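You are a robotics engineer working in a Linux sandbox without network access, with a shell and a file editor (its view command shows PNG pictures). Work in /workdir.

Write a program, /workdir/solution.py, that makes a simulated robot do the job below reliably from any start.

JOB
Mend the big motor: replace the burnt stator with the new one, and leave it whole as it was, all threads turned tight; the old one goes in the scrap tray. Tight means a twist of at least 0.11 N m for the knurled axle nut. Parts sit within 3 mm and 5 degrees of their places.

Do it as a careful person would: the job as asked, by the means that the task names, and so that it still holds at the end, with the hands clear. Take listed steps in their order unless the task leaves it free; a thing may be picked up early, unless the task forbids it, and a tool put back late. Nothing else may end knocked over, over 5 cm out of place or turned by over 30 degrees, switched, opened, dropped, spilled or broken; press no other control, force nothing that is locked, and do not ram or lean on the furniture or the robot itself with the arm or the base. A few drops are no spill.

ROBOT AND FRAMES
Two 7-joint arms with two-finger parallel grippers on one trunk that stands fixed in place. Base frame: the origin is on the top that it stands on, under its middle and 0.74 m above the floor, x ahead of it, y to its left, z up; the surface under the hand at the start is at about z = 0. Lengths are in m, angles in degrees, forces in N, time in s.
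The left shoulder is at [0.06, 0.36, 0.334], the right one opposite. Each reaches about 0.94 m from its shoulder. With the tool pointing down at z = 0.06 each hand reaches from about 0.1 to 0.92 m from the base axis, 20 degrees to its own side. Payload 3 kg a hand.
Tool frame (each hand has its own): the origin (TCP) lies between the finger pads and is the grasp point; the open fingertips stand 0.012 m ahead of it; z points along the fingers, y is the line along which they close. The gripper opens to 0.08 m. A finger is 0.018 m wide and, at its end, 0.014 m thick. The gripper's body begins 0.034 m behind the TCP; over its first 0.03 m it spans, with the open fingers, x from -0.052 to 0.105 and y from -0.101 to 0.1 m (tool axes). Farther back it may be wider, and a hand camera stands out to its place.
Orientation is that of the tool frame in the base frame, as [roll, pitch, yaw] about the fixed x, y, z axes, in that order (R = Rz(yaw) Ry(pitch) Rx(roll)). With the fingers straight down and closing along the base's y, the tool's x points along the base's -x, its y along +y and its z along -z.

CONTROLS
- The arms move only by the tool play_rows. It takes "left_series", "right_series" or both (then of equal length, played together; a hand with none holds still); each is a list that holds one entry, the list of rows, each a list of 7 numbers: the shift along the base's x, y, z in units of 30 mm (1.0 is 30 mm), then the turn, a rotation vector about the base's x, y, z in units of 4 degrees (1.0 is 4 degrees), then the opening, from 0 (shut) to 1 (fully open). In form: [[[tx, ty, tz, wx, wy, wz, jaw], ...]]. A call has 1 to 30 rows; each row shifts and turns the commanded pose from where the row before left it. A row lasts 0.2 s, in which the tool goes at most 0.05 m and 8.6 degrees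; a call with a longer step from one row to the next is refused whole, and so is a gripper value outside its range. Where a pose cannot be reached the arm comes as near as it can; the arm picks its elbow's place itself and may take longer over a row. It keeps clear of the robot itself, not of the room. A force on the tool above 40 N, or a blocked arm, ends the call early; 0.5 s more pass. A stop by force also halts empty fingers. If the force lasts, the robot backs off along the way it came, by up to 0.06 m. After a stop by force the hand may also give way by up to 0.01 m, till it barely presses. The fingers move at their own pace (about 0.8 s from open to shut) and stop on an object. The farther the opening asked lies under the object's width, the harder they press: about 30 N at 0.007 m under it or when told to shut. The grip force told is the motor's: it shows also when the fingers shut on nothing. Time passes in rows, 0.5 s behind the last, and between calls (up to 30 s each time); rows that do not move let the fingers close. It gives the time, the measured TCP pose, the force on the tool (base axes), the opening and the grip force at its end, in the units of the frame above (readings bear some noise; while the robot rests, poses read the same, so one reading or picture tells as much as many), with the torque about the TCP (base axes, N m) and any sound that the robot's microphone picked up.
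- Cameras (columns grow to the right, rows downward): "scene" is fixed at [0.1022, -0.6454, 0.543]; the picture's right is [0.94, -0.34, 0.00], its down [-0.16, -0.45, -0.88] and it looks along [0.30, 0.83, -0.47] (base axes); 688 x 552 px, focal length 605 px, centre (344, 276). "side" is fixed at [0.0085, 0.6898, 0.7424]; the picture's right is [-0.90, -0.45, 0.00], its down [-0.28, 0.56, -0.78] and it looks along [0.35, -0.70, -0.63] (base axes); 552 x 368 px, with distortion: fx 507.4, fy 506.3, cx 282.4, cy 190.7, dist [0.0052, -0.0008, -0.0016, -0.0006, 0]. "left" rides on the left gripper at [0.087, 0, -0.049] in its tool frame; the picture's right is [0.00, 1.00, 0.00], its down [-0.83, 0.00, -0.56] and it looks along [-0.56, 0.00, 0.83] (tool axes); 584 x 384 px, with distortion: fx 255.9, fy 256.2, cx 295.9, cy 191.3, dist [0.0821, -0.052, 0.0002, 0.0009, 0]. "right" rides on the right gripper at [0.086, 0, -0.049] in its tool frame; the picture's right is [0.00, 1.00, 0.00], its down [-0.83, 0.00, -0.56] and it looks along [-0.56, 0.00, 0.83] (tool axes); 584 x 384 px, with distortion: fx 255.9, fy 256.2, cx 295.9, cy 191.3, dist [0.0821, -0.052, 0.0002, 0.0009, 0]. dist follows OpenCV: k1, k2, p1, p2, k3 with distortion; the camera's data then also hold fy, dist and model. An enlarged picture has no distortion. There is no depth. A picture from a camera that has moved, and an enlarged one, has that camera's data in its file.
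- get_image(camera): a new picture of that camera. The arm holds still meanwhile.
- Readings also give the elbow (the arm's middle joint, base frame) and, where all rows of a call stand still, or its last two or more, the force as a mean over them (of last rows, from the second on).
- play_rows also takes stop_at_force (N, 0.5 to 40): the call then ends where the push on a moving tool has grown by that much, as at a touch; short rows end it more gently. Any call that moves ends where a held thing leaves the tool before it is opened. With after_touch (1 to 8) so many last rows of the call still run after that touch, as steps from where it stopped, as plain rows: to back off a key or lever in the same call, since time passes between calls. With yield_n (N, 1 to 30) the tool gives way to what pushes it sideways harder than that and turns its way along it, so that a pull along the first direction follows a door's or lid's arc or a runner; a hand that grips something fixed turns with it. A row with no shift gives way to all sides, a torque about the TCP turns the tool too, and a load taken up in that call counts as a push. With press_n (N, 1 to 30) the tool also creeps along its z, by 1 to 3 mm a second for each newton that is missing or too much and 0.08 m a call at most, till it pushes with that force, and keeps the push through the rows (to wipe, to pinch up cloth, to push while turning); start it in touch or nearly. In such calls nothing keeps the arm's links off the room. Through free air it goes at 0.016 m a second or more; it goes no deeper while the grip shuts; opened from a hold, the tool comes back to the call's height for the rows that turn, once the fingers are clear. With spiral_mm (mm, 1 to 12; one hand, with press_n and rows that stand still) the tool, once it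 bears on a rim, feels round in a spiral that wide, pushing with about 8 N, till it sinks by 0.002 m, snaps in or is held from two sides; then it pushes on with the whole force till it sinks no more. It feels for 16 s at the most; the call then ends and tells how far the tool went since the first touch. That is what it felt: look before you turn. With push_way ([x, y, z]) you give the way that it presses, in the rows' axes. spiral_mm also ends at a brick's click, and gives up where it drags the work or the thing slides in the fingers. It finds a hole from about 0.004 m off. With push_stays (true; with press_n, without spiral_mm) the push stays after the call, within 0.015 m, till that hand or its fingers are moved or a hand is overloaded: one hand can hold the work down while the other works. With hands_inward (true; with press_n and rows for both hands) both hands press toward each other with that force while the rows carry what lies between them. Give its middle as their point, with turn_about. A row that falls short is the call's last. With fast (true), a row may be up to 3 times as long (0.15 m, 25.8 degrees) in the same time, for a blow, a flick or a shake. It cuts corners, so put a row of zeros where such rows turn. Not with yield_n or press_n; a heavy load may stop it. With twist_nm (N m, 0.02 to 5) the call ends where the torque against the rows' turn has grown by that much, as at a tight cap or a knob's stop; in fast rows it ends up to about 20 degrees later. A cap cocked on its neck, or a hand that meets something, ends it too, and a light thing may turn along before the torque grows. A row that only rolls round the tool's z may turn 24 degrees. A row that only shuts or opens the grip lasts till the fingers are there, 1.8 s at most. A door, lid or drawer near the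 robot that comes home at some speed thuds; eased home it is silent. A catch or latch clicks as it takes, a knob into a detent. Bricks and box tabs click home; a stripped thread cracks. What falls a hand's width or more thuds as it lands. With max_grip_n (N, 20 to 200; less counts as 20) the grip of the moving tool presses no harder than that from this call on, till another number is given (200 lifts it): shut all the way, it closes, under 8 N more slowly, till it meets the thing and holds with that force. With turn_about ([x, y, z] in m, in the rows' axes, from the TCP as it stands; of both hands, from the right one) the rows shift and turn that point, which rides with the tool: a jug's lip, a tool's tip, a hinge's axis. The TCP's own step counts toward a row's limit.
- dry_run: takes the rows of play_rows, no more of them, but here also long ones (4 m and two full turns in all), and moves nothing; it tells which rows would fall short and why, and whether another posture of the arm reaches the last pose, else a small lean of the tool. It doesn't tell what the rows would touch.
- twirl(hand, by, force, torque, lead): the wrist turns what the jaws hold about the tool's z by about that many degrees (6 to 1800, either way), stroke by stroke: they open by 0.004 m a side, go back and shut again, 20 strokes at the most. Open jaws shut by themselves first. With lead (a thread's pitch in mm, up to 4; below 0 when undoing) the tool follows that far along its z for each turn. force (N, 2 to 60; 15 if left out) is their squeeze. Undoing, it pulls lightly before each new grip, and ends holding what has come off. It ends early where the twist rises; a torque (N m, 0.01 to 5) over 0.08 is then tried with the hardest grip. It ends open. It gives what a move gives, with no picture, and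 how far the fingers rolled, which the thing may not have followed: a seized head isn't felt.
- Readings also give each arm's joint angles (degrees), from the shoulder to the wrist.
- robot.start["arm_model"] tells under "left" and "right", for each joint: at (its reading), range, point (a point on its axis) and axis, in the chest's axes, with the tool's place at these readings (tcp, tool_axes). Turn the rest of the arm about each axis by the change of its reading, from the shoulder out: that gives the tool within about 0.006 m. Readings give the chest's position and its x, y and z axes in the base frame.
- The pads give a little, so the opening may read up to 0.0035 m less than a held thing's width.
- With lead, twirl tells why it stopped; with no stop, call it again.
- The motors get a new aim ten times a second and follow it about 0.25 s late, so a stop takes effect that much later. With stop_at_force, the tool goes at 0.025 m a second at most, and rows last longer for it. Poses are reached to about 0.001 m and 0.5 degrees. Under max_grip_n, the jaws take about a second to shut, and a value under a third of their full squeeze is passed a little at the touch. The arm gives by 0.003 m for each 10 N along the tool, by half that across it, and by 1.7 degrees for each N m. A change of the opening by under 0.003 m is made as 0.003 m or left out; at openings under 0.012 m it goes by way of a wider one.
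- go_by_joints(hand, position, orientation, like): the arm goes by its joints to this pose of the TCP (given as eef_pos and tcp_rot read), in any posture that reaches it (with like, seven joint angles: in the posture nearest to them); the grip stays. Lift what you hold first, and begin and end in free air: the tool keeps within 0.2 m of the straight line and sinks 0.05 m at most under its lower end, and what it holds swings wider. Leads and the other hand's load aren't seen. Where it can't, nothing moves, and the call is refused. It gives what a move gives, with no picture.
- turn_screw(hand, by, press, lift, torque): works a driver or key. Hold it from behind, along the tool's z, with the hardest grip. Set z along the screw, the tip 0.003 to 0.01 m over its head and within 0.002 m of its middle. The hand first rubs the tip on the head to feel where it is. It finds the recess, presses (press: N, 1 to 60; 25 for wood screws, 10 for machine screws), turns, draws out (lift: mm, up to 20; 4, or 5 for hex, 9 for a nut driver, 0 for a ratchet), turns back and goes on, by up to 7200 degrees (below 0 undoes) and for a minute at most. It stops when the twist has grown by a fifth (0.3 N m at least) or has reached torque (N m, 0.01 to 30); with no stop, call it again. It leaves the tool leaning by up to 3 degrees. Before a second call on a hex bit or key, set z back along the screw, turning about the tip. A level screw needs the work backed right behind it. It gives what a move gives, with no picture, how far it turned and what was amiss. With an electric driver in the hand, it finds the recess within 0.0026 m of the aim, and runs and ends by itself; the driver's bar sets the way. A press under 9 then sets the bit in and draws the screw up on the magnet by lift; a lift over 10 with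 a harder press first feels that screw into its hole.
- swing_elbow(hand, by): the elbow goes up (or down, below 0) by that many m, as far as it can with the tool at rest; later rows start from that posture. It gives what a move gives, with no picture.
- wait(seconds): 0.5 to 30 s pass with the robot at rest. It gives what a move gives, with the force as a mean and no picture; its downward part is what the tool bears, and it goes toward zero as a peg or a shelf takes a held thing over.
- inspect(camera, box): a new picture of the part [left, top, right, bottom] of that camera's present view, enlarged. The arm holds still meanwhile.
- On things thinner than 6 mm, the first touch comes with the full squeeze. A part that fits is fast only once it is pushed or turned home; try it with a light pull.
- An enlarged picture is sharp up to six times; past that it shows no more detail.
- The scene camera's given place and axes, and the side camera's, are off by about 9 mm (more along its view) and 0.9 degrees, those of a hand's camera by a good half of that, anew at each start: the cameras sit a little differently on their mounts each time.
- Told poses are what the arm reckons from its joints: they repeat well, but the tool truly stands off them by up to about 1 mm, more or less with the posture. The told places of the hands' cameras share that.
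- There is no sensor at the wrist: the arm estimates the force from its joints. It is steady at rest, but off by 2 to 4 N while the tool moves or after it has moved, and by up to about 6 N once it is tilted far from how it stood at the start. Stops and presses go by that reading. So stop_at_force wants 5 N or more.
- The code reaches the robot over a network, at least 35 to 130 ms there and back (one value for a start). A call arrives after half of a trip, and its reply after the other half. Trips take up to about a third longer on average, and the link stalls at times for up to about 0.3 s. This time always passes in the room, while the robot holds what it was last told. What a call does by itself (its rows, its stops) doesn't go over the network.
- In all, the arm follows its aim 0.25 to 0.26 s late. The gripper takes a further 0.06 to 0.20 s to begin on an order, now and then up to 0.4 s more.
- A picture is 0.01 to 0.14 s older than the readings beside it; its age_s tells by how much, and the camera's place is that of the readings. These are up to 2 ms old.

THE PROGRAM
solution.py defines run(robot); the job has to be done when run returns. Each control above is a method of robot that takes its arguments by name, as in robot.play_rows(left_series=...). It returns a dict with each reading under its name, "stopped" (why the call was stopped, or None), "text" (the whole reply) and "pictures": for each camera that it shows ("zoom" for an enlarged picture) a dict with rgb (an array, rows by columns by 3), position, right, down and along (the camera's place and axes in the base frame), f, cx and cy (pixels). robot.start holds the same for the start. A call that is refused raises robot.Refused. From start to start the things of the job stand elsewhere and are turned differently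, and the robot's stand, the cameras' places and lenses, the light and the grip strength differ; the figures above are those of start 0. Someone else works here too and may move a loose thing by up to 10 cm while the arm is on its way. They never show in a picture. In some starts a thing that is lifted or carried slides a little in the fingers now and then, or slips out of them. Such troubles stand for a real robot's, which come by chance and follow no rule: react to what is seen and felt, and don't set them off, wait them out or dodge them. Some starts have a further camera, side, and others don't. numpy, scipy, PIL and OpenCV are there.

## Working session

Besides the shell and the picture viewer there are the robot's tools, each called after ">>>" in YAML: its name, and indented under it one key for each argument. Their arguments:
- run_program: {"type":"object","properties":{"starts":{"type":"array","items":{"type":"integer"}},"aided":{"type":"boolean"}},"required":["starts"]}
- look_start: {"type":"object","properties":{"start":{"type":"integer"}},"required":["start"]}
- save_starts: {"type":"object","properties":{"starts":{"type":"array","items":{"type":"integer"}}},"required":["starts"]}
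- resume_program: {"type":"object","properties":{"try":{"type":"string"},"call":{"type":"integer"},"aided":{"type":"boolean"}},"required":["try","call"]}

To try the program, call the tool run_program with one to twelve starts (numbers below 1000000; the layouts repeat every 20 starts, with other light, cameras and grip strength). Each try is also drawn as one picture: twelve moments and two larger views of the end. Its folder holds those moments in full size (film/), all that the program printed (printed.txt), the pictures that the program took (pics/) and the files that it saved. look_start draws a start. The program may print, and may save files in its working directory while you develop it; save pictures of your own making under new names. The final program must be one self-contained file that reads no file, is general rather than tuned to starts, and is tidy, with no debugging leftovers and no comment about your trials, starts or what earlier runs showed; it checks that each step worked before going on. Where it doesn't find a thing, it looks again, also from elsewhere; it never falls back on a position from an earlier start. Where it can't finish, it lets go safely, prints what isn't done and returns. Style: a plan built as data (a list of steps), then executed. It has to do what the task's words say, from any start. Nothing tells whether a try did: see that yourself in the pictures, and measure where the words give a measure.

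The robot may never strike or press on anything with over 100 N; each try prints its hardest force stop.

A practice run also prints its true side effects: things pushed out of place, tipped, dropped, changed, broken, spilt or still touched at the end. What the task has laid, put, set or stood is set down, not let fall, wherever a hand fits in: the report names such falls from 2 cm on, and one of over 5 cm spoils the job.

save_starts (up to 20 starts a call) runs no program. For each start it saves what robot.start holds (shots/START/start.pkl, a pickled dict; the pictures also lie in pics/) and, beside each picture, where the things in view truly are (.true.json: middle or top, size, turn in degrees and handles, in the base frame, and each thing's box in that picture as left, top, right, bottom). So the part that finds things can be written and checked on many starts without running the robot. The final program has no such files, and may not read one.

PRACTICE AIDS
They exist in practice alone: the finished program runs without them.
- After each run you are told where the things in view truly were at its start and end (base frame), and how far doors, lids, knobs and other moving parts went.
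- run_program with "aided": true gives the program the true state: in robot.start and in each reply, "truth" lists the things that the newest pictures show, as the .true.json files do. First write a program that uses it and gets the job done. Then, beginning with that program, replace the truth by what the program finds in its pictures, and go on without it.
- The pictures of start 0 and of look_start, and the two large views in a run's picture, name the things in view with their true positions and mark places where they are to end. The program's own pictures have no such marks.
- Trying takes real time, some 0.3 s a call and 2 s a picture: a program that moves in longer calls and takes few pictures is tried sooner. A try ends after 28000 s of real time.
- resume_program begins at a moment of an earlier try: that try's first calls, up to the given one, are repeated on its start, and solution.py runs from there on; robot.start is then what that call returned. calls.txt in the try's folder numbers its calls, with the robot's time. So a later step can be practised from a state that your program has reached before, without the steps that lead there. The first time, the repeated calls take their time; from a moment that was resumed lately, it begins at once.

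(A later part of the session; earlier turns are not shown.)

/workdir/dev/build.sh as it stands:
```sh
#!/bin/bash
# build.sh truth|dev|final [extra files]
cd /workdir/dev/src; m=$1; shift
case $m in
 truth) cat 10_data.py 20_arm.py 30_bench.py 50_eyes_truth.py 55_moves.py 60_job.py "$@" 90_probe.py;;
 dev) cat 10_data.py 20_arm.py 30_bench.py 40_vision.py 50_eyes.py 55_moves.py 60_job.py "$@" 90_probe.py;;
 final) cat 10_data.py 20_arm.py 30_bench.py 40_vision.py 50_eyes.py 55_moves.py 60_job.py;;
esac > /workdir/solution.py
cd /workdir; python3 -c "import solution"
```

```bash
cd /workdir/dev; cat src/50_eyes.py src/90_probe.py src/x_drop2.py; cat rep.sh
```

```text
def round_edge(half, z, *margins):
    return np.vstack([rectangle(half, z, 5, margin)[:, 0] for margin in margins])


def across_leaflet(z, ys, before=0.0):
    return np.array([[z / LEAFLET_SLOPE - before, side * y, z] for y in ys for side in (-1, 1)])


MOTOR_MARKS = [("motor", round_edge(PLATE_HALF, PLATE_TOP, -0.006)), ("table", round_edge(PLATE_HALF, 0, 0.008)),
               ("near_blue", ring(0.012, 0.08, 6))]
TRAY_MARKS = [("red", round_edge(TRAY_HALF, TRAY_RIM, -0.002, -0.006)),
              ("not_red", round_edge(TRAY_HALF, TRAY_RIM, 0.002, 0.006))]
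LEAFLET_MARKS = [("table", across_leaflet(0, np.arange(0.02, 0.21, 0.03), 0.008)),
                 ("grey", across_leaflet(0.012, np.arange(0.02, 0.21, 0.03))),
                 ("grey", across_leaflet(0.03, (0.19, 0.2))), ("table", across_leaflet(0.03, (0.22, 0.23)))]
SURE, FAINT = 0.5, 0.36    # scores of a match that needs no second thought, and of the poorest that counts


def shifts_within(reach, step, zs=(0,)):
    steps = np.arange(-reach, reach, step)
    return np.stack(np.meshgrid(steps, steps, zs), axis=-1).reshape(-1, 3)


def on_sight_line(view, point, z):
    return point + (point - view.position) * (z - point[2]) / (point[2] - view.position[2])


class Eyes:
    """Finds and measures things with the hand camera."""

    def __init__(self, arm, bench):
        self.arm, self.bench = arm, bench
        self.correction = np.zeros(6)   # of the camera's place and axes
        self.white = None               # the camera's colour cast
        self.lens = None                # the camera's data, in the tool frame
        self.overviews = []

    def wide(self, in_the_way):
        """The camera's whole view, down to the first of these points of the tool frame."""
        picture = self.arm.call("get_image", camera="right")["pictures"]["right"]
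        point, axes = self.arm.point, self.arm.axes
        if self.lens is None:
            self.lens = {**picture, **{name: picture[name] @ axes for name in ("right", "down", "along")},
                         "position": (picture["position"] - point) @ axes}
            light = View(picture, self.correction).light[picture["rgb"].max(axis=-1) < 240]
            brightest = light[light.min(axis=1) >= np.percentile(light.min(axis=1), 97)]
            self.white = np.median(brightest - brightest[:, 1:2], axis=0)
        view = View(picture, self.correction, self.white)
        view.frame[1] = view.project(point + in_the_way[in_the_way[:, 2] > 0] @ axes.T)[:, 1].min() - 10
        return view

    def close(self, point, size):
        """An enlarged view that spans size at a point."""
        whole, point = View(self.lens, self.correction), (point - self.arm.point) @ self.arm.axes
        extent = whole.frame * np.clip(size * whole.scale(point) / whole.frame[1], 1 / 6, 1)
        corner = np.clip(whole.project(point) - extent / 2, 0, whole.frame - extent)
        reply = self.arm.call("inspect", camera="right", box=[int(v) for v in (*corner, *(corner + extent))])
        return View(reply["pictures"]["zoom"], self.correction, self.white)

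    # ---- the table

    def survey(self):
        """Find the bare table, the leaflet and the tray in the overviews; give about where the motor is."""
        bench = self.bench
        for view in self.overviews:
            view.aim(self.correction)
        bench.table = table = TableMap(self.overviews, (0.35, 0.05), 0.6, 0.004)
        before_robot = table.cells[..., 0] > 0.1
        motor = table.best_place(MOTOR_MARKS, range(-90, 90, 10), before_robot)[1].centre
        at_hand = table.distance_from(motor[:2] if bench.axle is None else bench.axle) < WORK_RADIUS
        bench.tray = table.best_place(TRAY_MARKS, range(-90, 90, 5), at_hand)[1]
        off_the_wall = table.cells[..., 0] < table.far_edge - LEAFLET_HALF[0]
        score, leaflet = table.best_place(LEAFLET_MARKS, range(-60, 61, 2), at_hand & before_robot & off_the_wall)
        bench.leaflet = leaflet if score > 0.5 else None
        print("  .survey", score, leaflet, bench.tray, motor, table.far_edge)
        return motor

    def locate(self, marks, point, reach, in_the_way):
        """Where the thing with these marks is, if it is in view within reach of a point."""
        table = TableMap([self.wide(in_the_way)], point, reach + 0.09, 0.0015)
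        score, place = table.best_place(marks, range(-90, 90, 3), table.distance_from(point[:2]) < reach)
        print("  .locate", score, place)
        return place if score > 0.65 else None

    def sees_tray(self, in_the_way):
        """Whether what shows of the tray's rim is where it should be."""
        view, tray = self.wide(in_the_way), self.bench.tray
        marks = [(view.colours[colour], tray.centre + points @ tray.axes.T) for colour, points in TRAY_MARKS]
        print("  .rim", [(view.read(mask, points).sum(), view.shows(points).sum()) for mask, points in marks])
        return all(view.read(mask, points).sum() >= 0.5 * view.shows(points).sum() for mask, points in marks)

    # ---- the motor

    def set_motor(self, axle, plate_yaw, propeller_yaw):
        bench = self.bench
        bench.axle, bench.plate_yaw = axle, plate_yaw
        bench.home_yaw = {part: plate_yaw for part in LOOKS} | {PROPELLER: propeller_yaw}
        bench.places = {part: bench.on_axle(part) for part in OLD_MOTOR}

    def fit_motor(self, views, plate_yaw):
        """Fit the motor and the camera's errors together: to the plate, then to the propeller as well."""
        plate, propeller = rectangle(PLATE_HALF, PLATE_TOP, 24), {view: np.zeros((0, 2, 3)) for view in views}
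        z = self.bench.on_axle(PROPELLER).centre[2]

        def edges_of(view, values):
            x, y, plate_yaw, propeller_yaw, *correction = values
            view.aim(np.array(correction))
            return np.vstack([placed(plate, [x, y, 0], turn("z", plate_yaw)),
                              placed(propeller[view], [x, y, z], turn("z", propeller_yaw))])

        spread = np.array([0.01, 0.01, 10, 3, 0.006, 0.006, 0.01, 0.01, 0.01, 0.01])
        values = [*self.bench.axle, plate_yaw, 0, *self.correction]
        values, _ = fit_edges(views, edges_of, values, spread, (36, 36, 20, 10, 5), shade=np.array([1.0, 0, -1]))
        centre = np.array([*values[:2], z])
        axes = Match(views[0], PROPELLER, centre).spun(centre, np.eye(3))
        values[3] = bearing_of(axes[:, 0])
        for view in views:
            propeller[view] = np.vstack([outline(PROPELLER, (view.position - centre) @ axes)[0], blade_edges()])
        return fit_edges(views, edges_of, values, spread, (8, 5, 3, 2))

    def calibrate(self, views):
        """Find the axle and correct the camera; tell whether the views fit well enough."""
        fits = [self.fit_motor(views, self.bench.plate_yaw + more) for more in range(0, 180, 30)]
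        values, share = max(fits, key=lambda fit: fit[1])
        print("  .calibrate", len(views), share, values, *(f"{fit[1]:.2f}" for fit in fits))
        if share < 0.55:
            return False
        self.correction = values[4:]
        self.set_motor(values[:2], *values[2:4])
        self.survey()
        return True

    # ---- the parts

    def guesses(self, part, view, point, reach, tips):
        """The ways in which a part may rest where a point shows, in groups: by its tip, and on the motor."""
        def at(underside, tip, yaw=0.0):
            return Place(on_sight_line(view, point, underside + part.half_height(tip)), yaw, tip)

        ends, step = (0,) if part.two_sided else (0, 180), round(0.15 / part.radius)
        groups = [[at(z, tip) for z in (0, PLATE_TOP)] for tip in ends]
        groups += [[at(TRAY_FLOOR, tip, yaw) for yaw in range(0, 180 if tip == 90 and part.two_sided else 360, step)]
                   for tip in tips if tip <= 90 or not part.two_sided]
        high = [at(z, tip) for z in np.arange(0.049, AXLE_TOP + 0.005, 0.008) for tip in ends]
        high = [guess for guess in high if np.linalg.norm(guess.centre[:2] - self.bench.axle) < reach + FLANGE_RADIUS]
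        return [*groups, high]

    def place_of(self, part, view, sighting):
        """The place of a sighted part, put right to what it rests on; none if no part can be there."""
        bench, axes = self.bench, sighting.axes
        tip = np.degrees(np.arccos(np.clip(axes[2, 2], -1, 1)))
        if abs(wrap(tip, 90)) < 7:
            tip = 90 * round(tip / 90)
        yaw = bearing_of(axes[:, 1]) - 90
        if tip % 180:
            yaw = snapped(bearing_of(axes[:, 2]), yaw, 180 * (part is PROPELLER))[0]
        place = Place(sighting.centre, yaw, tip, score=sighting.score - 0.04 * (bool(tip % 180) + bool(tip % 90)))
        place = place.flipped if part.two_sided and tip > 90 else place
        underside = place.centre[2] - part.half_height(tip)
        from_axle = np.linalg.norm(place.centre[:2] - bench.axle)
        if from_axle < 0.004 and underside > 0.04:
            seated = abs(underside - part.seat) < 0.0025
            return replace(place, centre=bench.on_axle(part, None if seated else underside).centre, mounted=True)
        # Its distance shows poorly, so it is taken to rest on what lies under it.
        level = bench.level_at(on_sight_line(view, place.centre, PLATE_TOP / 2 + part.half_height(tip)))
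        level *= not tip % 90 or underside > level / 2
        if abs(underside - level) < 0.012 and not (part is PROPELLER and tip > 90):
            place = replace(place, centre=on_sight_line(view, place.centre, level + part.half_height(tip)))
        through_axle = from_axle < part.radius and underside < AXLE_TOP - 0.01
        supported = level - 0.012 < underside < (AXLE_TOP + 0.01 if from_axle < 0.06 else 0.04)
        return place if supported and not through_axle and bench.could_hold(part, place.centre) else None

    def measure(self, part, place):
        """Where exactly a part is, if it is about at a place."""
        view = self.close(place.centre, 0.15 if part is PROPELLER else max(0.06, 4 * part.radius))
        match, found = Match(view, part, place.centre), []
        threaded = [self.bench.on_axle(part, z) for z in np.arange(part.seat, AXLE_TOP + 0.002, 0.002)]
        threaded = [guess for guess in threaded
                    if np.linalg.norm(on_sight_line(view, place.centre, guess.centre[2]) - guess.centre) < 0.025]
        reach = max(0.012, part.radius)
        fallen = self.guesses(part, view, place.centre, reach, (25, 60, 90, 120, 155))
        for group in filter(None, [[place], threaded[:1], threaded[1:], *fallen]):
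            for peak in islice(match.peaks(group, shifts_within(0.002 if group[0].mounted else reach, 0.0007)), 1):
                found.append(self.place_of(part, view, match.fitted(peak.centre, peak.axes)))
            if found and found[0] and found[0].score > SURE and not found[0].tip:
                break
        print("  .measure", part.name, [p and round(float(p.score), 2) for p in found])
        seen = max((seen for seen in found if seen and seen.score > FAINT), key=lambda seen: seen.score, default=None)
        # Only one end of the nut takes the thread, so keep track of which is which.
        return seen.flipped if seen and part is NUT and seen.axes[:, 2] @ place.axes[:, 2] < -0.2 else seen

    def find(self, part, point):
        """Where a part seems to be in the stretch of table round a point; the likeliest place first."""
        point = np.array([*point, 0])
        view = self.close(point, 0.24)
        peaks = Match(view, part, point).peaks(sum(self.guesses(part, view, point, 0.13, [90]), []), shifts_within(0.13, 0.001))
        peaks = (peak for peak in peaks if self.bench.could_hold(part, peak.centre))
        return sorted(filter(None, [self.measure(part, peak) for peak in islice(peaks, 3)]), key=lambda seen: -seen.score)

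    def in_hand(self, part, grip):
        """How a held part sits in the fingers now; none if it is not seen there."""
        point, hand = self.arm.point, self.arm.axes
        centre, axes = point + hand @ grip.offset, hand @ grip.axes
        view = self.close(centre, 0.13 if part is PROPELLER else max(0.05, 3.6 * part.radius))
        match = Match(view, part, centre)
        slides = centre + shifts_within(0.003, 0.0005, np.arange(-0.012, 0.004, 0.0005))
        sighting = match.fitted(slides[match.scores(slides, axes, False).argmax()], axes, sweep=15)
        # Its distance shows poorly, and it slides downward rather than sideways.
        sight, aside = sighting.centre - view.position, (sighting.centre - centre)[:2]
        seen = sighting.centre - sight * (aside @ sight[:2]) / (sight[:2] @ sight[:2] + 0.12 * sight @ sight)
        offset = (seen - point) @ hand * [1, 0, 1]
        swing = Rotation.from_matrix(axes.T @ sighting.axes).as_rotvec(degrees=True)
        print("  .in_hand", part.name, round(sighting.score, 2), 1000 * (offset - grip.offset), swing.round(1))
        if sighting.score < FAINT:
            return None
        if np.hypot(*swing[:2]) < 3:
            swing[:2] = 0
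        slid = np.linalg.norm(offset - grip.offset) > 0.0015
        return Grip(offset if slid else grip.offset, grip.axes @ Rotation.from_rotvec(swing, degrees=True).as_matrix())


import inspect as _inspect, pickle as _pickle, time as _time, traceback as _tb
np.set_printoptions(precision=4, suppress=True, linewidth=200)
_plain_run = run; SAID = globals().get("SAID", 9)


class _Proxy:
    def __init__(s, robot):
        s._r = robot; s.start = robot.start; s.Refused = robot.Refused; s.log = []; s.trace = []; s.n = 0; s.last = {}
    def __getattr__(s, name):
        def call(**k):
            r = getattr(s._r, name)(**k); s.n += 1
            fr = [f for f in _inspect.stack(0)[1:9]]
            path = [f.function for f in fr]
            loc = {}
            for f in fr[::-1]:
                for key in ("part", "place", "grip"):
                    v = f.frame.f_locals.get(key)
                    if v is not None: loc[key] = v.name if key == "part" else dict(v.__dict__) if hasattr(v, "__dict__") else v
            if r.get("pictures"):
                pic = dict(list(r["pictures"].values())[0])
                pic["rgb"] = cv2.imencode(".png", np.ascontiguousarray(pic["rgb"]))[1]
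                s.log.append(dict(n=s.n, path=path, loc=loc, pic=pic, truth=r.get("truth"),
                                  state=s.last))
            if "right_eef_pos" in r: s.last = {a: b for a, b in r.items() if a.startswith("right_")}
            heard = [l for l in r["text"].split("\n") if l.startswith("heard")]
            if "right_eef_pos" in r:
                s.trace.append(f"{s.n:4d} t={r['clock']:6.1f} {name:9s} {'<'.join(path[1:5]):44s} p={r['right_eef_pos']} r={r['right_tcp_rot']} F={r['right_ft_force']} Mz={r['right_moment'][2]} gap={r['right_finger_gap']} g={r['right_grip_force']} q={[int(q) for q in r['right_joint angles']]} {(r['stopped'] or '')[:110]} {heard or ''}")
            else:
                s.trace.append(f"{s.n:4d} {name} {r.get('right hand would fall short', '')[:200]}")
            if heard and "thud" in heard[0]: print("  HEARD", heard, "call", s.n)
            return r
        return call


_TRUE = {"propeller": "large black propeller", "knurled nut": "knurled axle nut", "bell": "motor bell", "bearing": "ball bearing"}
def _true(eyes, part):
    for t in eyes.arm.robot.log[-1]["truth"] or []:
        if t["name"] == _TRUE.get(part.name, part.name): return np.array([*t["centre"][:2], np.mean(t["foot_top_z"])]), t
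    return None, None
_measure, _in_hand = Eyes.measure, Eyes.in_hand
def _m(self, part, place):
    p = _measure(self, part, place); c, t = _true(self, part)
    print("  .place", self.arm.robot.n, part.name, p and (p.centre, round(p.yaw), round(p.tip), p.mounted), t and (t["centre"], t["yaw"], t["tilt"]))
    if t and p and (np.linalg.norm(p.centre - c) > 0.0035 or abs(wrap(p.tip - t["tilt"], 180)) > 8 and abs(p.tip + t["tilt"] - 180) > 8): print("  WRONG", self.arm.robot.n, part.name, 1000 * (p.centre - c), round(p.tip), t["tilt"])
    if t and not p and np.linalg.norm(place.centre - c) < 0.012: print("  MISSED", self.arm.robot.n, part.name, t["tilt"])
    return p
def _h(self, part, grip):
    g = _in_hand(self, part, grip); c, t = _true(self, part)
    if t:
        off = (c - self.arm.point) @ self.arm.axes; print("  .truehand", part.name, 1000 * (off - grip.offset), t["tilt"])
        if g and np.linalg.norm(off - g.offset) > 0.003: print("  HANDWRONG", self.arm.robot.n, part.name, 1000 * (g.offset - off))
        if not g and np.linalg.norm(off - grip.offset) < 0.01: print("  HANDMISSED", self.arm.robot.n, part.name)
    return g
Eyes.measure, Eyes.in_hand = _m, _h


def run(robot):
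    proxy = _Proxy(robot); t0 = _time.time(); c0 = _time.process_time()
    try:
        import builtins, io, contextlib
        buf = io.StringIO()
        with contextlib.redirect_stdout(buf):
            try: _plain_run(proxy)
            except Exception: print(_tb.format_exc())
        open("log.txt", "w").write(buf.getvalue())
        step = ""; said = set()
        for line in buf.getvalue().split("\n"):
            if line.startswith("step "): step = line.split(":")[0][5:]
            elif line.strip() and not line.startswith(("  .", "not done", "  looking", "  the nut bears", "done", "  spiral", "  HEARD", "  WRONG", "  MISSED")) and line[:60] not in said and len(said) < SAID:
                said.add(line[:60]); print(step, line.strip()[:110])
        if "Traceback" in buf.getvalue(): print(buf.getvalue()[-500:])
    except Exception:
        print(_tb.format_exc())
    finally:
        _pickle.dump(proxy.log, open("shots.pkl", "wb"))
        open("trace.txt", "w").write("\n".join(proxy.trace))
        print(f"calls {proxy.n}, pictures {len(proxy.log)}, real {_time.time() - t0:.0f} s, cpu {_time.process_time() - c0:.0f} s")

SAID = 8
_rng = None; _dropped = set(); _lied = []
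def _seed(self):
    global _rng
    if _rng is None: _rng = np.random.default_rng(int(1e7 * abs(self.eyes.correction[0])))
def _dropper(name, chance):
    plain = getattr(Job, name)
    def step(self):
        _seed(self); part = self.hand.held
        if part in _dropped or len(_dropped) >= 2 or _rng.random() > chance or self.hand.grip.tip(part.lean) > 8: return plain(self)
        way = heading(_rng.uniform(0, 360)); d = _rng.uniform(0.0, 0.1); speed = _rng.uniform(0.005, 0.03)
        z = self.hand.grip.hand_pose(self.bench.on_axle(part, AXLE_TOP + 0.014).centre, 0)[2]
        start = self.hand.grip.hand_pose(np.array([*(self.bench.axle + d * way), 0]), 90); start[2] = z
        end = start + [*(3 * speed * way), 0, 0, 0]
        if not self.hand.best([(0, start)], hand_points(0.07), self.bench.blocks(), 0.005) or not self.hand.best([(0, end)], hand_points(0.07), self.bench.blocks(), 0.005): return plain(self)
        _dropped.add(part); self.hand.travel(start); self.arm.held_gap = None; self.arm.jaw = (self.arm.gap + 0.006) / 0.08
        self.arm.play(np.linspace(start, end, 4)[1:]); self.arm.call("wait", seconds=1.5)
        self.arm.call("get_image", camera="side" if "side" in self.arm.robot.start["pictures"] else "scene")
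        c, t = _true(self.eyes, part)
        raise Slip(f"DROP {t and ((c - [*self.bench.axle, 0]).round(3), t['tilt'])}")
    setattr(Job, name, step)
_dropper("park", 0.25); _dropper("mount", 0.25); _dropper("lay_in_tray", 0.25)
_put_on = Job.put_on
def _p(self, part):
    _seed(self)
    if part is NUT and not _lied and NUT in self.bench.places:
        _lied.append(1)
        if _rng.random() < 0.5: print("LIE nut"); self.bench.places[NUT] = self.bench.places[NUT].flipped
    return _put_on(self, part)
Job.put_on = _p
#!/bin/bash
# rep.sh run start fromstep [n]
sed -n "/^step $3:/,\$p" /workdir/runs/$1_start$2/log.txt | grep -v "\.measure\|\.truehand\|WRONG\|MISSED\|None None" | sed 's/array//; s/, False//; s/knurled //; s/burnt /b/; s/brass //' | cut -c1-130 | head -${4:-30}
```

```bash
cd /workdir/dev; ./build.sh dev x_drop2.py && timeout 500 python3 t_reg.py 033 2>&1 | tail -15
```

```text
propeller     look n50 score [0.54 0.57 0.66] err [0.7 1.5 1.6] hand n30 score [0.44 0.48 0.63] err [0.8 1.7 1.7]
knurled nut   look n50 score [0.49 0.52 0.6 ] err [0.5 1.4 1.6] hand n30 score [0.53 0.54 0.64] err [0.8 1.6 1.7]
red spacer    look n40 score [0.59 0.6  0.74] err [0.5 1.3 1.5] hand n30 score [0.7  0.72 0.77] err [1.  2.1 2.2]
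bell          look n40 score [0.71 0.74 0.78] err [0.5 1.7 2. ] hand n30 score [0.73 0.74 0.78] err [1.  1.9 2.2]
bearing       look n40 score [0.67 0.69 0.73] err [0.5 1.7 1.8] hand n30 score [0.66 0.67 0.76] err [1.2 1.8 2.3]
brass collar  look n44 score [0.58 0.6  0.77] err [0.5 1.7 2.2] hand n32 score [0.56 0.56 0.69] err [0.9 1.8 1.8]
burnt stator  look n31 score [0.56 0.6  0.75] err [0.9 1.5 1.6] hand n10 score [0.61 0.64 0.71] err [0.7 1.7 1.8]
new stator    look n31 score [0.63 0.66 0.76] err [0.9 1.5 1.7] hand n20 score [0.68 0.71 0.74] err [0.6 2.1 2.3]
[('033_start57', 128, 'propeller', 0.44, 0.6)]
```

>>> run_program:
  starts: [61,62,66,67,68,41,63,64]
  aided: true

```text
start 61: the program ran to its end; ended at 1319 s after 615 calls; force stops 0; side effects: none; picture: runs/037_start61/film.png
truly, at the start (base frame, m): new stator middle [0.31, -0.095, 0.007], turned 17.0 degrees; motor bell middle [0.291, 0.078, 0.07], turned -90.0 degrees; large black propeller middle [0.291, 0.077, 0.108], turned -90.0 degrees; lift scrap top [0.173, -0.12, 0.004], turned -106.0 degrees; motor leaflet middle [0.59, -0.021, 0.133], turned -95.0 degrees
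truly, at the end (base frame, m): new stator middle [0.291, 0.077, 0.056], turned 30.0 degrees; motor bell middle [0.29, 0.077, 0.07], turned -32.0 degrees; large black propeller middle [0.29, 0.077, 0.108], turned -90.0 degrees; burnt stator middle [0.174, -0.12, 0.011], turned -105.0 degrees; lift scrap top [0.173, -0.12, 0.004], turned -106.0 degrees; scrap tray middle [0.173, -0.12, 0.014], turned -106.0 degrees; motor leaflet middle [0.59, -0.021, 0.133], turned -95.0 degrees
7 knurled nut: DROP (array([-0.069, -0.075,  0.011]), 90)
18 the nut spins without taking the thread, as it does when upside down
calls 615, pictures 120, real 671 s, cpu 81 s

start 62: the program ran to its end; ended at 1220 s after 6708 calls; force stops 0; side effects: none; picture: runs/037_start62/film.png
truly, at the start (base frame, m): new stator middle [0.273, 0.089, 0.007], turned -86.0 degrees; motor bell middle [0.291, 0.228, 0.07], turned -90.0 degrees; large black propeller middle [0.291, 0.227, 0.108], turned -90.0 degrees; lift scrap top [0.368, 0.02, 0.004], turned -90.0 degrees; motor leaflet middle [0.491, 0.321, 0.133], turned -99.0 degrees; scrap tray middle [0.368, 0.02, 0.014], turned -90.0 degrees
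truly, at the end (base frame, m): new stator middle [0.291, 0.227, 0.056], turned -30.0 degrees; ball bearing middle [0.291, 0.227, 0.076], turned -99.0 degrees; motor bell middle [0.291, 0.228, 0.07], turned -90.0 degrees; red spacer middle [0.291, 0.228, 0.092], turned 11.0 degrees; knurled axle nut middle [0.277, 0.462, 0.006], turned -74.0 degrees; large black propeller middle [0.149, 0.124, 0.024], turned -99.0 degrees; burnt stator middle [0.368, 0.021, 0.011], turned -128.0 degrees; lift scrap top [0.368, 0.02, 0.004], turned -90.0 degrees; motor leaflet middle [0.492, 0.321, 0.133], turned -99.0 degrees
8 red spacer: DROP (array([-0.078, -0.013,  0.007]), 180)
9 bell: DROP (array([0.067, 0.087, 0.025]), 90)
9 bell: it slipped out of the fingers
13 new stator: it slipped out of the fingers
18 LIE nut
18 knurled nut: the arm was stopped in row 12 (right hand): the arm was blocked; the commanded pose is now the me
18 knurled nut: it slipped out of the fingers
18 stopped: the knurled nut is nowhere to be seen
calls 6708, pictures 91, real 3995 s, cpu 219 s

start 66: the program ran to its end; ended at 839 s after 955 calls; force stops 0; side effects: lift nut is still touched; picture: runs/037_start66/film.png
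truly, at the start (base frame, m): new stator middle [0.098, -0.04, 0.007], turned -47.0 degrees; motor bell middle [0.191, 0.178, 0.07], turned -90.0 degrees; large black propeller middle [0.191, 0.178, 0.108], turned -90.0 degrees; lift scrap top [0.225, -0.014, 0.004], turned -84.0 degrees; motor leaflet middle [0.432, 0.133, 0.133], turned -81.0 degrees
truly, at the end (base frame, m): new stator middle [0.191, 0.177, 0.056], turned -30.0 degrees; brass collar middle [0.191, 0.178, 0.067], turned -108.0 degrees; ball bearing middle [0.191, 0.177, 0.076], turned -147.0 degrees; motor bell middle [0.191, 0.177, 0.07], turned -88.0 degrees; red spacer middle [0.191, 0.177, 0.092], turned -100.0 degrees; knurled axle nut middle [0.104, 0.062, 0.334], turned -83.0 degrees; large black propeller middle [0.344, -0.159, 0.024], turned -160.0 degrees; burnt stator middle [0.226, -0.014, 0.011], turned -118.0 degrees; lift scrap top [0.225, -0.014, 0.004], turned -84.0 degrees; scrap tray middle [0.225, -0.014, 0.014], turned -84.0 degrees; motor leaflet middle [0.432, 0.133, 0.133], turned -81.0 degrees
15 bearing: DROP (array([-0.113,  0.042,  0.004]), 0)
18 LIE nut
18 knurled nut: the arm fell short
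18 stopped: there is no free spot for the knurled nut
18 could not park: there is no free spot for the knurled nut
calls 955, pictures 84, real 520 s, cpu 52 s

start 67: the program ran to its end; ended at 492 s after 756 calls; force stops 0; side effects: none; picture: runs/037_start67/film.png
truly, at the start (base frame, m): new stator middle [0.246, 0.2, 0.007], turned -68.0 degrees; motor bell middle [0.291, 0.078, 0.07], turned -90.0 degrees; large black propeller middle [0.291, 0.078, 0.108], turned -90.0 degrees; lift scrap top [0.291, -0.17, 0.004], turned 78.0 degrees; motor leaflet middle [0.561, 0.057, 0.133], turned -110.0 degrees; scrap tray middle [0.291, -0.17, 0.014], turned 78.0 degrees
truly, at the end (base frame, m): new stator middle [0.246, 0.2, 0.007], turned -68.0 degrees; motor bell middle [0.291, 0.077, 0.07], turned -90.0 degrees; red spacer middle [0.291, 0.077, 0.092], turned -90.0 degrees; knurled axle nut middle [0.328, 0.066, 0.014], turned 70.0 degrees; large black propeller middle [0.396, 0.178, 0.024], turned -80.0 degrees; lift scrap top [0.291, -0.17, 0.004], turned 78.0 degrees; motor leaflet middle [0.561, 0.057, 0.133], turned -110.0 degrees
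7 knurled nut: DROP (array([ 0.037, -0.013,  0.014]), 0)
7 stopped: the knurled nut is nowhere to be seen
calls 756, pictures 71, real 496 s, cpu 86 s

start 68: the program ran to its end; ended at 1042 s after 702 calls; force stops 0; side effects: none; picture: runs/037_start68/film.png
truly, at the start (base frame, m): new stator middle [0.214, 0.053, 0.007], turned 58.0 degrees; motor bell middle [0.241, 0.228, 0.07], turned -90.0 degrees; large black propeller middle [0.241, 0.227, 0.108], turned -90.0 degrees; lift scrap top [0.188, -0.075, 0.004], turned -75.0 degrees; motor leaflet middle [0.506, 0.09, 0.133], turned -107.0 degrees
truly, at the end (base frame, m): new stator middle [0.241, 0.227, 0.056], turned 60.0 degrees; motor bell middle [0.241, 0.227, 0.07], turned -89.0 degrees; large black propeller middle [0.241, 0.227, 0.108], turned -90.0 degrees; burnt stator middle [0.188, -0.074, 0.011], turned -86.0 degrees; lift scrap top [0.188, -0.075, 0.004], turned -75.0 degrees; scrap tray middle [0.188, -0.075, 0.014], turned -75.0 degrees; motor leaflet middle [0.506, 0.09, 0.133], turned -107.0 degrees; main board middle [0.276, -0.343, 0.019], turned -2.0 degrees
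18 LIE nut
18 knurled nut: the arm fell short
calls 702, pictures 88, real 473 s, cpu 40 s

start 41: the program ran to its end; ended at 1386 s after 1262 calls; force stops 0; side effects: none; picture: runs/037_start41/film.png
truly, at the start (base frame, m): new stator middle [0.31, -0.095, 0.007], turned 17.0 degrees; motor bell middle [0.291, 0.078, 0.07], turned -90.0 degrees; large black propeller middle [0.291, 0.077, 0.108], turned -90.0 degrees; lift scrap top [0.173, -0.12, 0.004], turned -106.0 degrees; motor leaflet middle [0.59, -0.021, 0.133], turned -95.0 degrees
truly, at the end (base frame, m): new stator middle [0.291, 0.077, 0.056], turned 30.0 degrees; brass collar middle [0.291, 0.078, 0.067], turned -96.0 degrees; ball bearing middle [0.291, 0.077, 0.076], turned -55.0 degrees; motor bell middle [0.291, 0.078, 0.07], turned 31.0 degrees; red spacer middle [0.291, 0.078, 0.092], turned -113.0 degrees; knurled axle nut middle [0.291, 0.078, 0.105], turned 159.0 degrees; large black propeller middle [0.291, 0.078, 0.108], turned -90.0 degrees; burnt stator middle [0.171, -0.121, 0.011], turned -108.0 degrees; lift scrap top [0.173, -0.12, 0.004], turned -106.0 degrees; scrap tray middle [0.173, -0.12, 0.014], turned -106.0 degrees; motor leaflet middle [0.59, -0.021, 0.133], turned -95.0 degrees
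9 bell: DROP (array([0.159, 0.035, 0.02 ]), 180)
9 bell: the hand did not get down round it
10 bearing: DROP (array([-0.035, -0.04 ,  0.012]), 180)
calls 1262, pictures 145, real 1028 s, cpu 335 s

start 63: the program ran to its end; ended at 1238 s after 673 calls; force stops 1, the hardest at 40 N; side effects: none; picture: runs/037_start63/film.png
truly, at the start (base frame, m): new stator middle [0.183, -0.047, 0.007], turned -156.0 degrees; motor bell middle [0.241, 0.128, 0.07], turned -90.0 degrees; large black propeller middle [0.241, 0.127, 0.108], turned -90.0 degrees; lift scrap top [0.17, -0.157, 0.004], turned -78.0 degrees; motor leaflet middle [0.539, 0.212, 0.133], turned -96.0 degrees
truly, at the end (base frame, m): brass collar middle [0.241, 0.127, 0.067], turned -90.0 degrees; ball bearing middle [0.241, 0.128, 0.076], turned -125.0 degrees; motor bell middle [0.241, 0.127, 0.07], turned -120.0 degrees; red spacer middle [0.241, 0.127, 0.092], turned 47.0 degrees; large black propeller middle [0.241, 0.127, 0.108], turned -90.0 degrees; burnt stator middle [0.171, -0.157, 0.011], turned -148.0 degrees; lift scrap top [0.17, -0.157, 0.004], turned -78.0 degrees; scrap tray middle [0.17, -0.157, 0.014], turned -78.0 degrees
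8 red spacer: DROP (array([0.014, 0.03 , 0.016]), 90)
8 bell: DROP (array([-0.088, -0.099,  0.02 ]), 180)
8 room was made for the red spacer
15 bearing: it slipped out of the fingers
calls 673, pictures 122, real 691 s, cpu 145 s

start 64: the program ran to its end; ended at 1339 s after 602 calls; force stops 0; side effects: none; picture: runs/037_start64/film.png
truly, at the start (base frame, m): new stator middle [0.374, 0.044, 0.007], turned 27.0 degrees; motor bell middle [0.291, 0.178, 0.07], turned -90.0 degrees; large black propeller middle [0.291, 0.178, 0.108], turned -90.0 degrees; lift scrap top [0.19, 0.036, 0.004], turned 67.0 degrees; motor leaflet middle [0.574, 0.272, 0.133], turned -97.0 degrees
truly, at the end (base frame, m): new stator middle [0.291, 0.178, 0.056], turned -1.0 degrees; motor bell middle [0.291, 0.178, 0.07], turned -5.0 degrees; red spacer middle [0.291, 0.177, 0.092], turned -28.0 degrees; knurled axle nut middle [0.291, 0.178, 0.105], turned 87.0 degrees; large black propeller middle [0.291, 0.178, 0.108], turned -90.0 degrees; burnt stator middle [0.19, 0.035, 0.011], turned -115.0 degrees; lift scrap top [0.19, 0.036, 0.004], turned 67.0 degrees; scrap tray middle [0.19, 0.036, 0.014], turned 67.0 degrees; motor leaflet middle [0.574, 0.272, 0.133], turned -97.0 degrees
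18 LIE nut
18 the nut spins without taking the thread, as it does when upside down
18 knurled nut: DROP (array([ 0.051, -0.039,  0.014]), 0)
calls 602, pictures 99, real 591 s, cpu 49 s
```

```bash
cd /workdir/dev; ./rep.sh 037 62 18 30; echo; grep -n "blocked" ../runs/037_start62/trace.txt | cut -c1-300; echo; ./rep.sh 037 66 18 20; echo; ./rep.sh 037 67 7 30
```

```text
step 18: screw on the nut and turn it tight
LIE nut
  .place 470 nut (([0.292, 0.331, 0.006]), 327, 180) ([0.291, 0.329, 0.006], -109.0, 0)
  nut: the arm was stopped in row 12 (right hand): the arm was blocked; the commanded pose is now the measured one
  nut: it slipped out of the fingers
  looking for the nut
stopped: the nut is nowhere to be seen
  the arm fell short
  the arm fell short
  the arm fell short
could not withdraw: it failed three times
not done: screw on the nut and turn it tight; push on the propeller; see that the bstator lies in the tray; take the hand clear

479: 479 t= 818.1 play_rows play<move<travel<stand_at                    p=[0.2736, 0.4313, 0.0476] r=[179.9, -41.3, 77.5] F=[0.1, -1.4, 1.8] Mz=0.19 gap=0.0208 g=32.4 q=[64, 65, 8, 75, -43, -1, -148] stopped in row 12 (right hand): the arm was blocked; the commanded pose is now the measured one 
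484: 484 t= 828.2 play_rows play<move<travel<stand_at                    p=[0.2731, 0.4413, 0.0712] r=[179.7, -47.2, 80.3] F=[-2.3, -2.1, 0.7] Mz=0.02 gap=0.0 g=24.6 q=[65, 65, 6, 73, -47, -7, -145] stopped in row 6 (right hand): the arm was blocked; the commanded pose is now the measured one 
485: 485 t= 829.0 play_rows stand<set_gap<back_off<bring                 p=[0.2736, 0.4419, 0.0713] r=[179.7, -47.2, 80.3] F=[-1.8, -1.5, 0.7] Mz=0.02 gap=0.01 g=0.0 q=[64, 65, 6, 73, -47, -6, -146] stopped in row 1 (right hand): the arm was blocked; the commanded pose is now the measured one 

step 18: screw on the nut and turn it tight
LIE nut
  .place 452 nut (([0.1304, 0.0621, 0.006 ]), 111, 180) ([0.131, 0.062, 0.006], 6.0, 0)
  nut: the arm fell short
stopped: there is no free spot for the nut
could not park: there is no free spot for the nut
not done: screw on the nut and turn it tight; push on the propeller; see that the bstator lies in the tray; take the hand clear

step 7: unscrew the nut
  .place 112 nut (([0.2914, 0.0787, 0.105 ]), -1, 0, True) ([0.291, 0.078, 0.105], -90.0, 0)
  .twirl None -921.0 [0.2916 0.0776 0.1158]
  .twirl None -900.0 [0.2917 0.0775 0.1196]
  .twirl it has come off its thread and is still held -360.0 [0.2916 0.0776 0.124 ]
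  HEARD ['heard: thud'] call 128
  nut: DROP (([ 0.037, -0.013,  0.014]), 0)
  looking for the nut
  .place 138 nut None ([0.328, 0.066, 0.014], 70.0, 0)
  .place 139 nut None ([0.328, 0.066, 0.014], 70.0, 0)
  .place 140 nut None ([0.328, 0.066, 0.014], 70.0, 0)
  .place 145 nut None ([0.328, 0.066, 0.014], 70.0, 0)
  .place 146 nut None ([0.328, 0.066, 0.014], 70.0, 0)
  .place 147 nut None ([0.328, 0.066, 0.014], 70.0, 0)
  .place 152 nut None ([0.328, 0.066, 0.014], 70.0, 0)
  .place 153 nut None ([0.328, 0.066, 0.014], 70.0, 0)
  .place 154 nut None ([0.328, 0.066, 0.014], 70.0, 0)
  .place 159 nut None ([0.328, 0.066, 0.014], 70.0, 0)
  .place 160 nut None ([0.328, 0.066, 0.014], 70.0, 0)
  .place 161 nut None ([0.328, 0.066, 0.014], 70.0, 0)
  .place 166 nut None ([0.328, 0.066, 0.014], 70.0, 0)
  .place 167 nut None ([0.328, 0.066, 0.014], 70.0, 0)
  .place 168 nut None ([0.328, 0.066, 0.014], 70.0, 0)
  .place 173 nut (([0.538 , 0.0084, 0.0125]), 162, 117) ([0.328, 0.066, 0.014], 70.0, 0)
  .place 174 nut None ([0.328, 0.066, 0.014], 70.0, 0)
  .place 175 nut None ([0.328, 0.066, 0.014], 70.0, 0)
  .place 180 nut None ([0.328, 0.066, 0.014], 70.0, 0)
  .place 186 nut None ([0.328, 0.066, 0.014], 70.0, 0)
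  .place 187 nut None ([0.328, 0.066, 0.014], 70.0, 0)
  .place 188 nut None ([0.328, 0.066, 0.014], 70.0, 0)
```

```bash
cd /workdir/runs; sed -n '470,486p' 037_start62/trace.txt | cut -c1-260; echo; sed -n '452,475p' 037_start66/trace.txt | cut -c1-260
```

```text
 470 inspect 
 471 t= 807.1 play_rows stand<set_gap<lower_round<reach_round        p=[0.2914, 0.3304, 0.0696] r=[-179.9, 19.9, 49.9] F=[0.1, 0.1, 1.6] Mz=0.08 gap=0.0391 g=0.0 q=[59, 71, 24, 43, -16, 86, -154]  
 472 t= 808.5 play_rows play<move<lower_round<reach_round            p=[0.291, 0.3306, 0.0335] r=[-179.9, 19.9, 49.9] F=[-1.7, -1.0, 1.4] Mz=0.04 gap=0.0391 g=0.0 q=[60, 76, 24, 39, -16, 85, -155]  
 473 t= 810.4 play_rows play<feel<lower_round<reach_round            p=[0.291, 0.3311, 0.0158] r=[-179.9, 19.9, 49.8] F=[-1.0, -1.8, 1.7] Mz=-0.02 gap=0.0391 g=0.1 q=[61, 80, 23, 34, -16, 86, -156]  
 474 t= 811.8 play_rows stand<set_gap<shut_on<fetch                  p=[0.291, 0.3309, 0.0155] r=[179.8, 20.0, 50.2] F=[-2.0, -3.0, 2.4] Mz=0.03 gap=0.0208 g=32.5 q=[61, 81, 23, 33, -16, 86, -156]  
 475 t= 813.2 play_rows play<feel<lift<fetch                         p=[0.292, 0.3309, 0.0309] r=[179.9, 19.9, 50.2] F=[-0.7, -1.8, 2.3] Mz=-0.09 gap=0.0208 g=32.5 q=[61, 78, 23, 36, -16, 86, -156]  
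 476 dry_run 
 477 dry_run 
 478 t= 815.3 play_rows play<move<travel<stand_at                    p=[0.2919, 0.3307, 0.047] r=[179.8, 19.9, 50.2] F=[-1.2, -1.7, 1.6] Mz=-0.14 gap=0.0208 g=31.9 q=[60, 75, 24, 39, -16, 86, -155]  
 479 t= 818.1 play_rows play<move<travel<stand_at                    p=[0.2736, 0.4313, 0.0476] r=[179.9, -41.3, 77.5] F=[0.1, -1.4, 1.8] Mz=0.19 gap=0.0208 g=32.4 q=[64, 65, 8, 75, -43, -1, -148] stopped in row 12 (right hand): the arm was blocked; the comman
 480 t= 824.5 play_rows play<feel<back_off<bring                     p=[0.2741, 0.4312, 0.1614] r=[179.9, -41.3, 77.5] F=[-0.7, -2.3, 1.6] Mz=0.02 gap=0.0208 g=31.7 q=[57, 51, 17, 83, -43, 6, -151]  
 481 dry_run 
 482 dry_run 
 483 t= 826.5 play_rows play<move<travel<stand_at                    p=[0.274, 0.4395, 0.1608] r=[-179.7, -47.0, 79.9] F=[-0.4, -0.5, 1.7] Mz=0.18 gap=0.0208 g=31.7 q=[58, 54, 14, 82, -46, -1, -150]  
 484 t= 828.2 play_rows play<move<travel<stand_at                    p=[0.2731, 0.4413, 0.0712] r=[179.7, -47.2, 80.3] F=[-2.3, -2.1, 0.7] Mz=0.02 gap=0.0 g=24.6 q=[65, 65, 6, 73, -47, -7, -145] stopped in row 6 (right hand): the arm was blocked; the commanded
 485 t= 829.0 play_rows stand<set_gap<back_off<bring                 p=[0.2736, 0.4419, 0.0713] r=[179.7, -47.2, 80.3] F=[-1.8, -1.5, 0.7] Mz=0.02 gap=0.01 g=0.0 q=[64, 65, 6, 73, -47, -6, -146] stopped in row 1 (right hand): the arm was blocked; the commanded
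 486 t= 834.2 play_rows play<feel<back_off<bring                     p=[0.2734, 0.442, 0.1611] r=[179.7, -47.2, 80.3] F=[-0.4, -2.0, 2.1] Mz=0.08 gap=0.01 g=0.0 q=[58, 54, 14, 81, -48, 0, -148]  

 452 inspect 
 453 t= 735.3 play_rows stand<set_gap<lower_round<reach_round        p=[0.1309, 0.062, 0.0708] r=[-179.7, 20.0, 15.1] F=[-0.8, 0.0, 1.9] Mz=0.06 gap=0.039 g=0.1 q=[-2, 50, 67, 140, -48, 43, -89]  
 454 t= 736.7 play_rows play<move<lower_round<reach_round            p=[0.1307, 0.0621, 0.0342] r=[-179.8, 20.0, 15.1] F=[-0.3, -0.2, 2.1] Mz=-0.06 gap=0.039 g=0.1 q=[2, 53, 60, 138, -52, 40, -88]  
 455 t= 738.8 play_rows play<feel<lower_round<reach_round            p=[0.1301, 0.062, 0.0161] r=[-179.8, 20.0, 15.1] F=[0.6, 0.3, 2.3] Mz=0.04 gap=0.039 g=0.0 q=[5, 54, 57, 137, -54, 38, -87]  
 456 t= 740.3 play_rows stand<set_gap<shut_on<fetch                  p=[0.1301, 0.062, 0.016] r=[179.8, 19.7, 14.9] F=[1.2, 0.4, 2.4] Mz=0.05 gap=0.021 g=33.0 q=[5, 54, 57, 137, -54, 38, -87]  
 457 t= 741.7 play_rows play<feel<lift<fetch                         p=[0.1305, 0.0618, 0.0314] r=[179.8, 19.7, 14.9] F=[1.1, -0.2, -1.1] Mz=0.05 gap=0.021 g=33.1 q=[3, 52, 60, 138, -52, 40, -88]  
 458 dry_run row 7, 8, 9, 10, 11, 12 (row 7: the arm would meet the other arm; short by 0.02 m and 10.0 degrees; no clear posture reaches the last pose from here)
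 459 dry_run row 6, 7, 8, 9, 10, 11, 12 (row 6: the arm would meet the other arm; short by 0.02 m and 10.0 degrees; no clear posture reaches the last pose from here)
 460 dry_run row 6, 7, 8, 9, 10, 11, 12, 13, 14, 15 (row 6: the arm would meet the other arm; short by 0.067 m and 0.0 degrees; no clear posture reaches the last pose from here)
 461 dry_run row 10, 11, 12 (row 10: the arm is stretched; short by 0.078 m and 0.0 degrees; no clear posture reaches the last pose from here)
 462 dry_run row 14, 15, 16, 17 (row 14: the arm is stretched; short by 0.093 m and 0.0 degrees; no clear posture reaches the last pose from here)
 463 dry_run row 6, 7, 8, 9, 10 (row 6: the arm would meet the other arm; short by 0.006 m and 1.0 degrees; no clear posture reaches the last pose from here)
 464 dry_run row 5, 6, 7, 8, 9, 10 (row 5: the arm would meet the other arm; short by 0.006 m and 1.0 degrees; no clear posture reaches the last pose from here)
 465 dry_run row 6, 7, 8, 9, 10 (row 6: the arm is stretched; short by 0.097 m and 0.0 degrees; no clear posture reaches the last pose from here)
 466 dry_run row 7, 8, 9, 10, 11 (row 7: the arm would meet the other arm; short by 0.128 m and 0.0 degrees; no clear posture reaches the last pose from here)
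 467 dry_run row 9, 10, 11, 12, 13 (row 9: the arm would meet the other arm; short by 0.092 m and 0.0 degrees; no clear posture reaches the last pose from here)
 468 dry_run row 6, 7, 8, 9, 10 (row 6: the arm would meet the other arm; short by 0.033 m and 8.0 degrees; no clear posture reaches the last pose from here)
 469 dry_run row 5, 6, 7, 8, 9, 10 (row 5: the arm would meet the other arm; short by 0.033 m and 8.0 degrees; no clear posture reaches the last pose from here)
 470 dry_run row 6, 7, 8, 9, 10, 11, 12 (row 6: the arm would meet the other arm; short by 0.047 m and 0.0 degrees; no clear posture reaches the last pose from here)
 471 dry_run row 7, 8, 9, 10, 11, 12 (row 7: the arm would meet the other arm; short by 0.083 m and 0.0 degrees; no clear posture reaches the last pose from here)
 472 dry_run row 10, 11, 12, 13, 14 (row 10: the arm would meet the other arm; short by 0.103 m and 0.0 degrees; no clear posture reaches the last pose from here)
 473 dry_run row 7, 8, 9 (row 7: the arm would meet the other arm; short by 0.11 m and 0.0 degrees; another posture of the arm reaches the last pose)
 474 dry_run row 7, 8, 9 (row 7: the arm would meet the other arm; short by 0.111 m and 0.0 degrees; another posture of the arm reaches the last pose)
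 475 dry_run row 8, 9, 10 (row 8: the arm would meet the other arm; short by 0.11 m and 0.0 degrees; another posture of the arm reaches the last pose)
```

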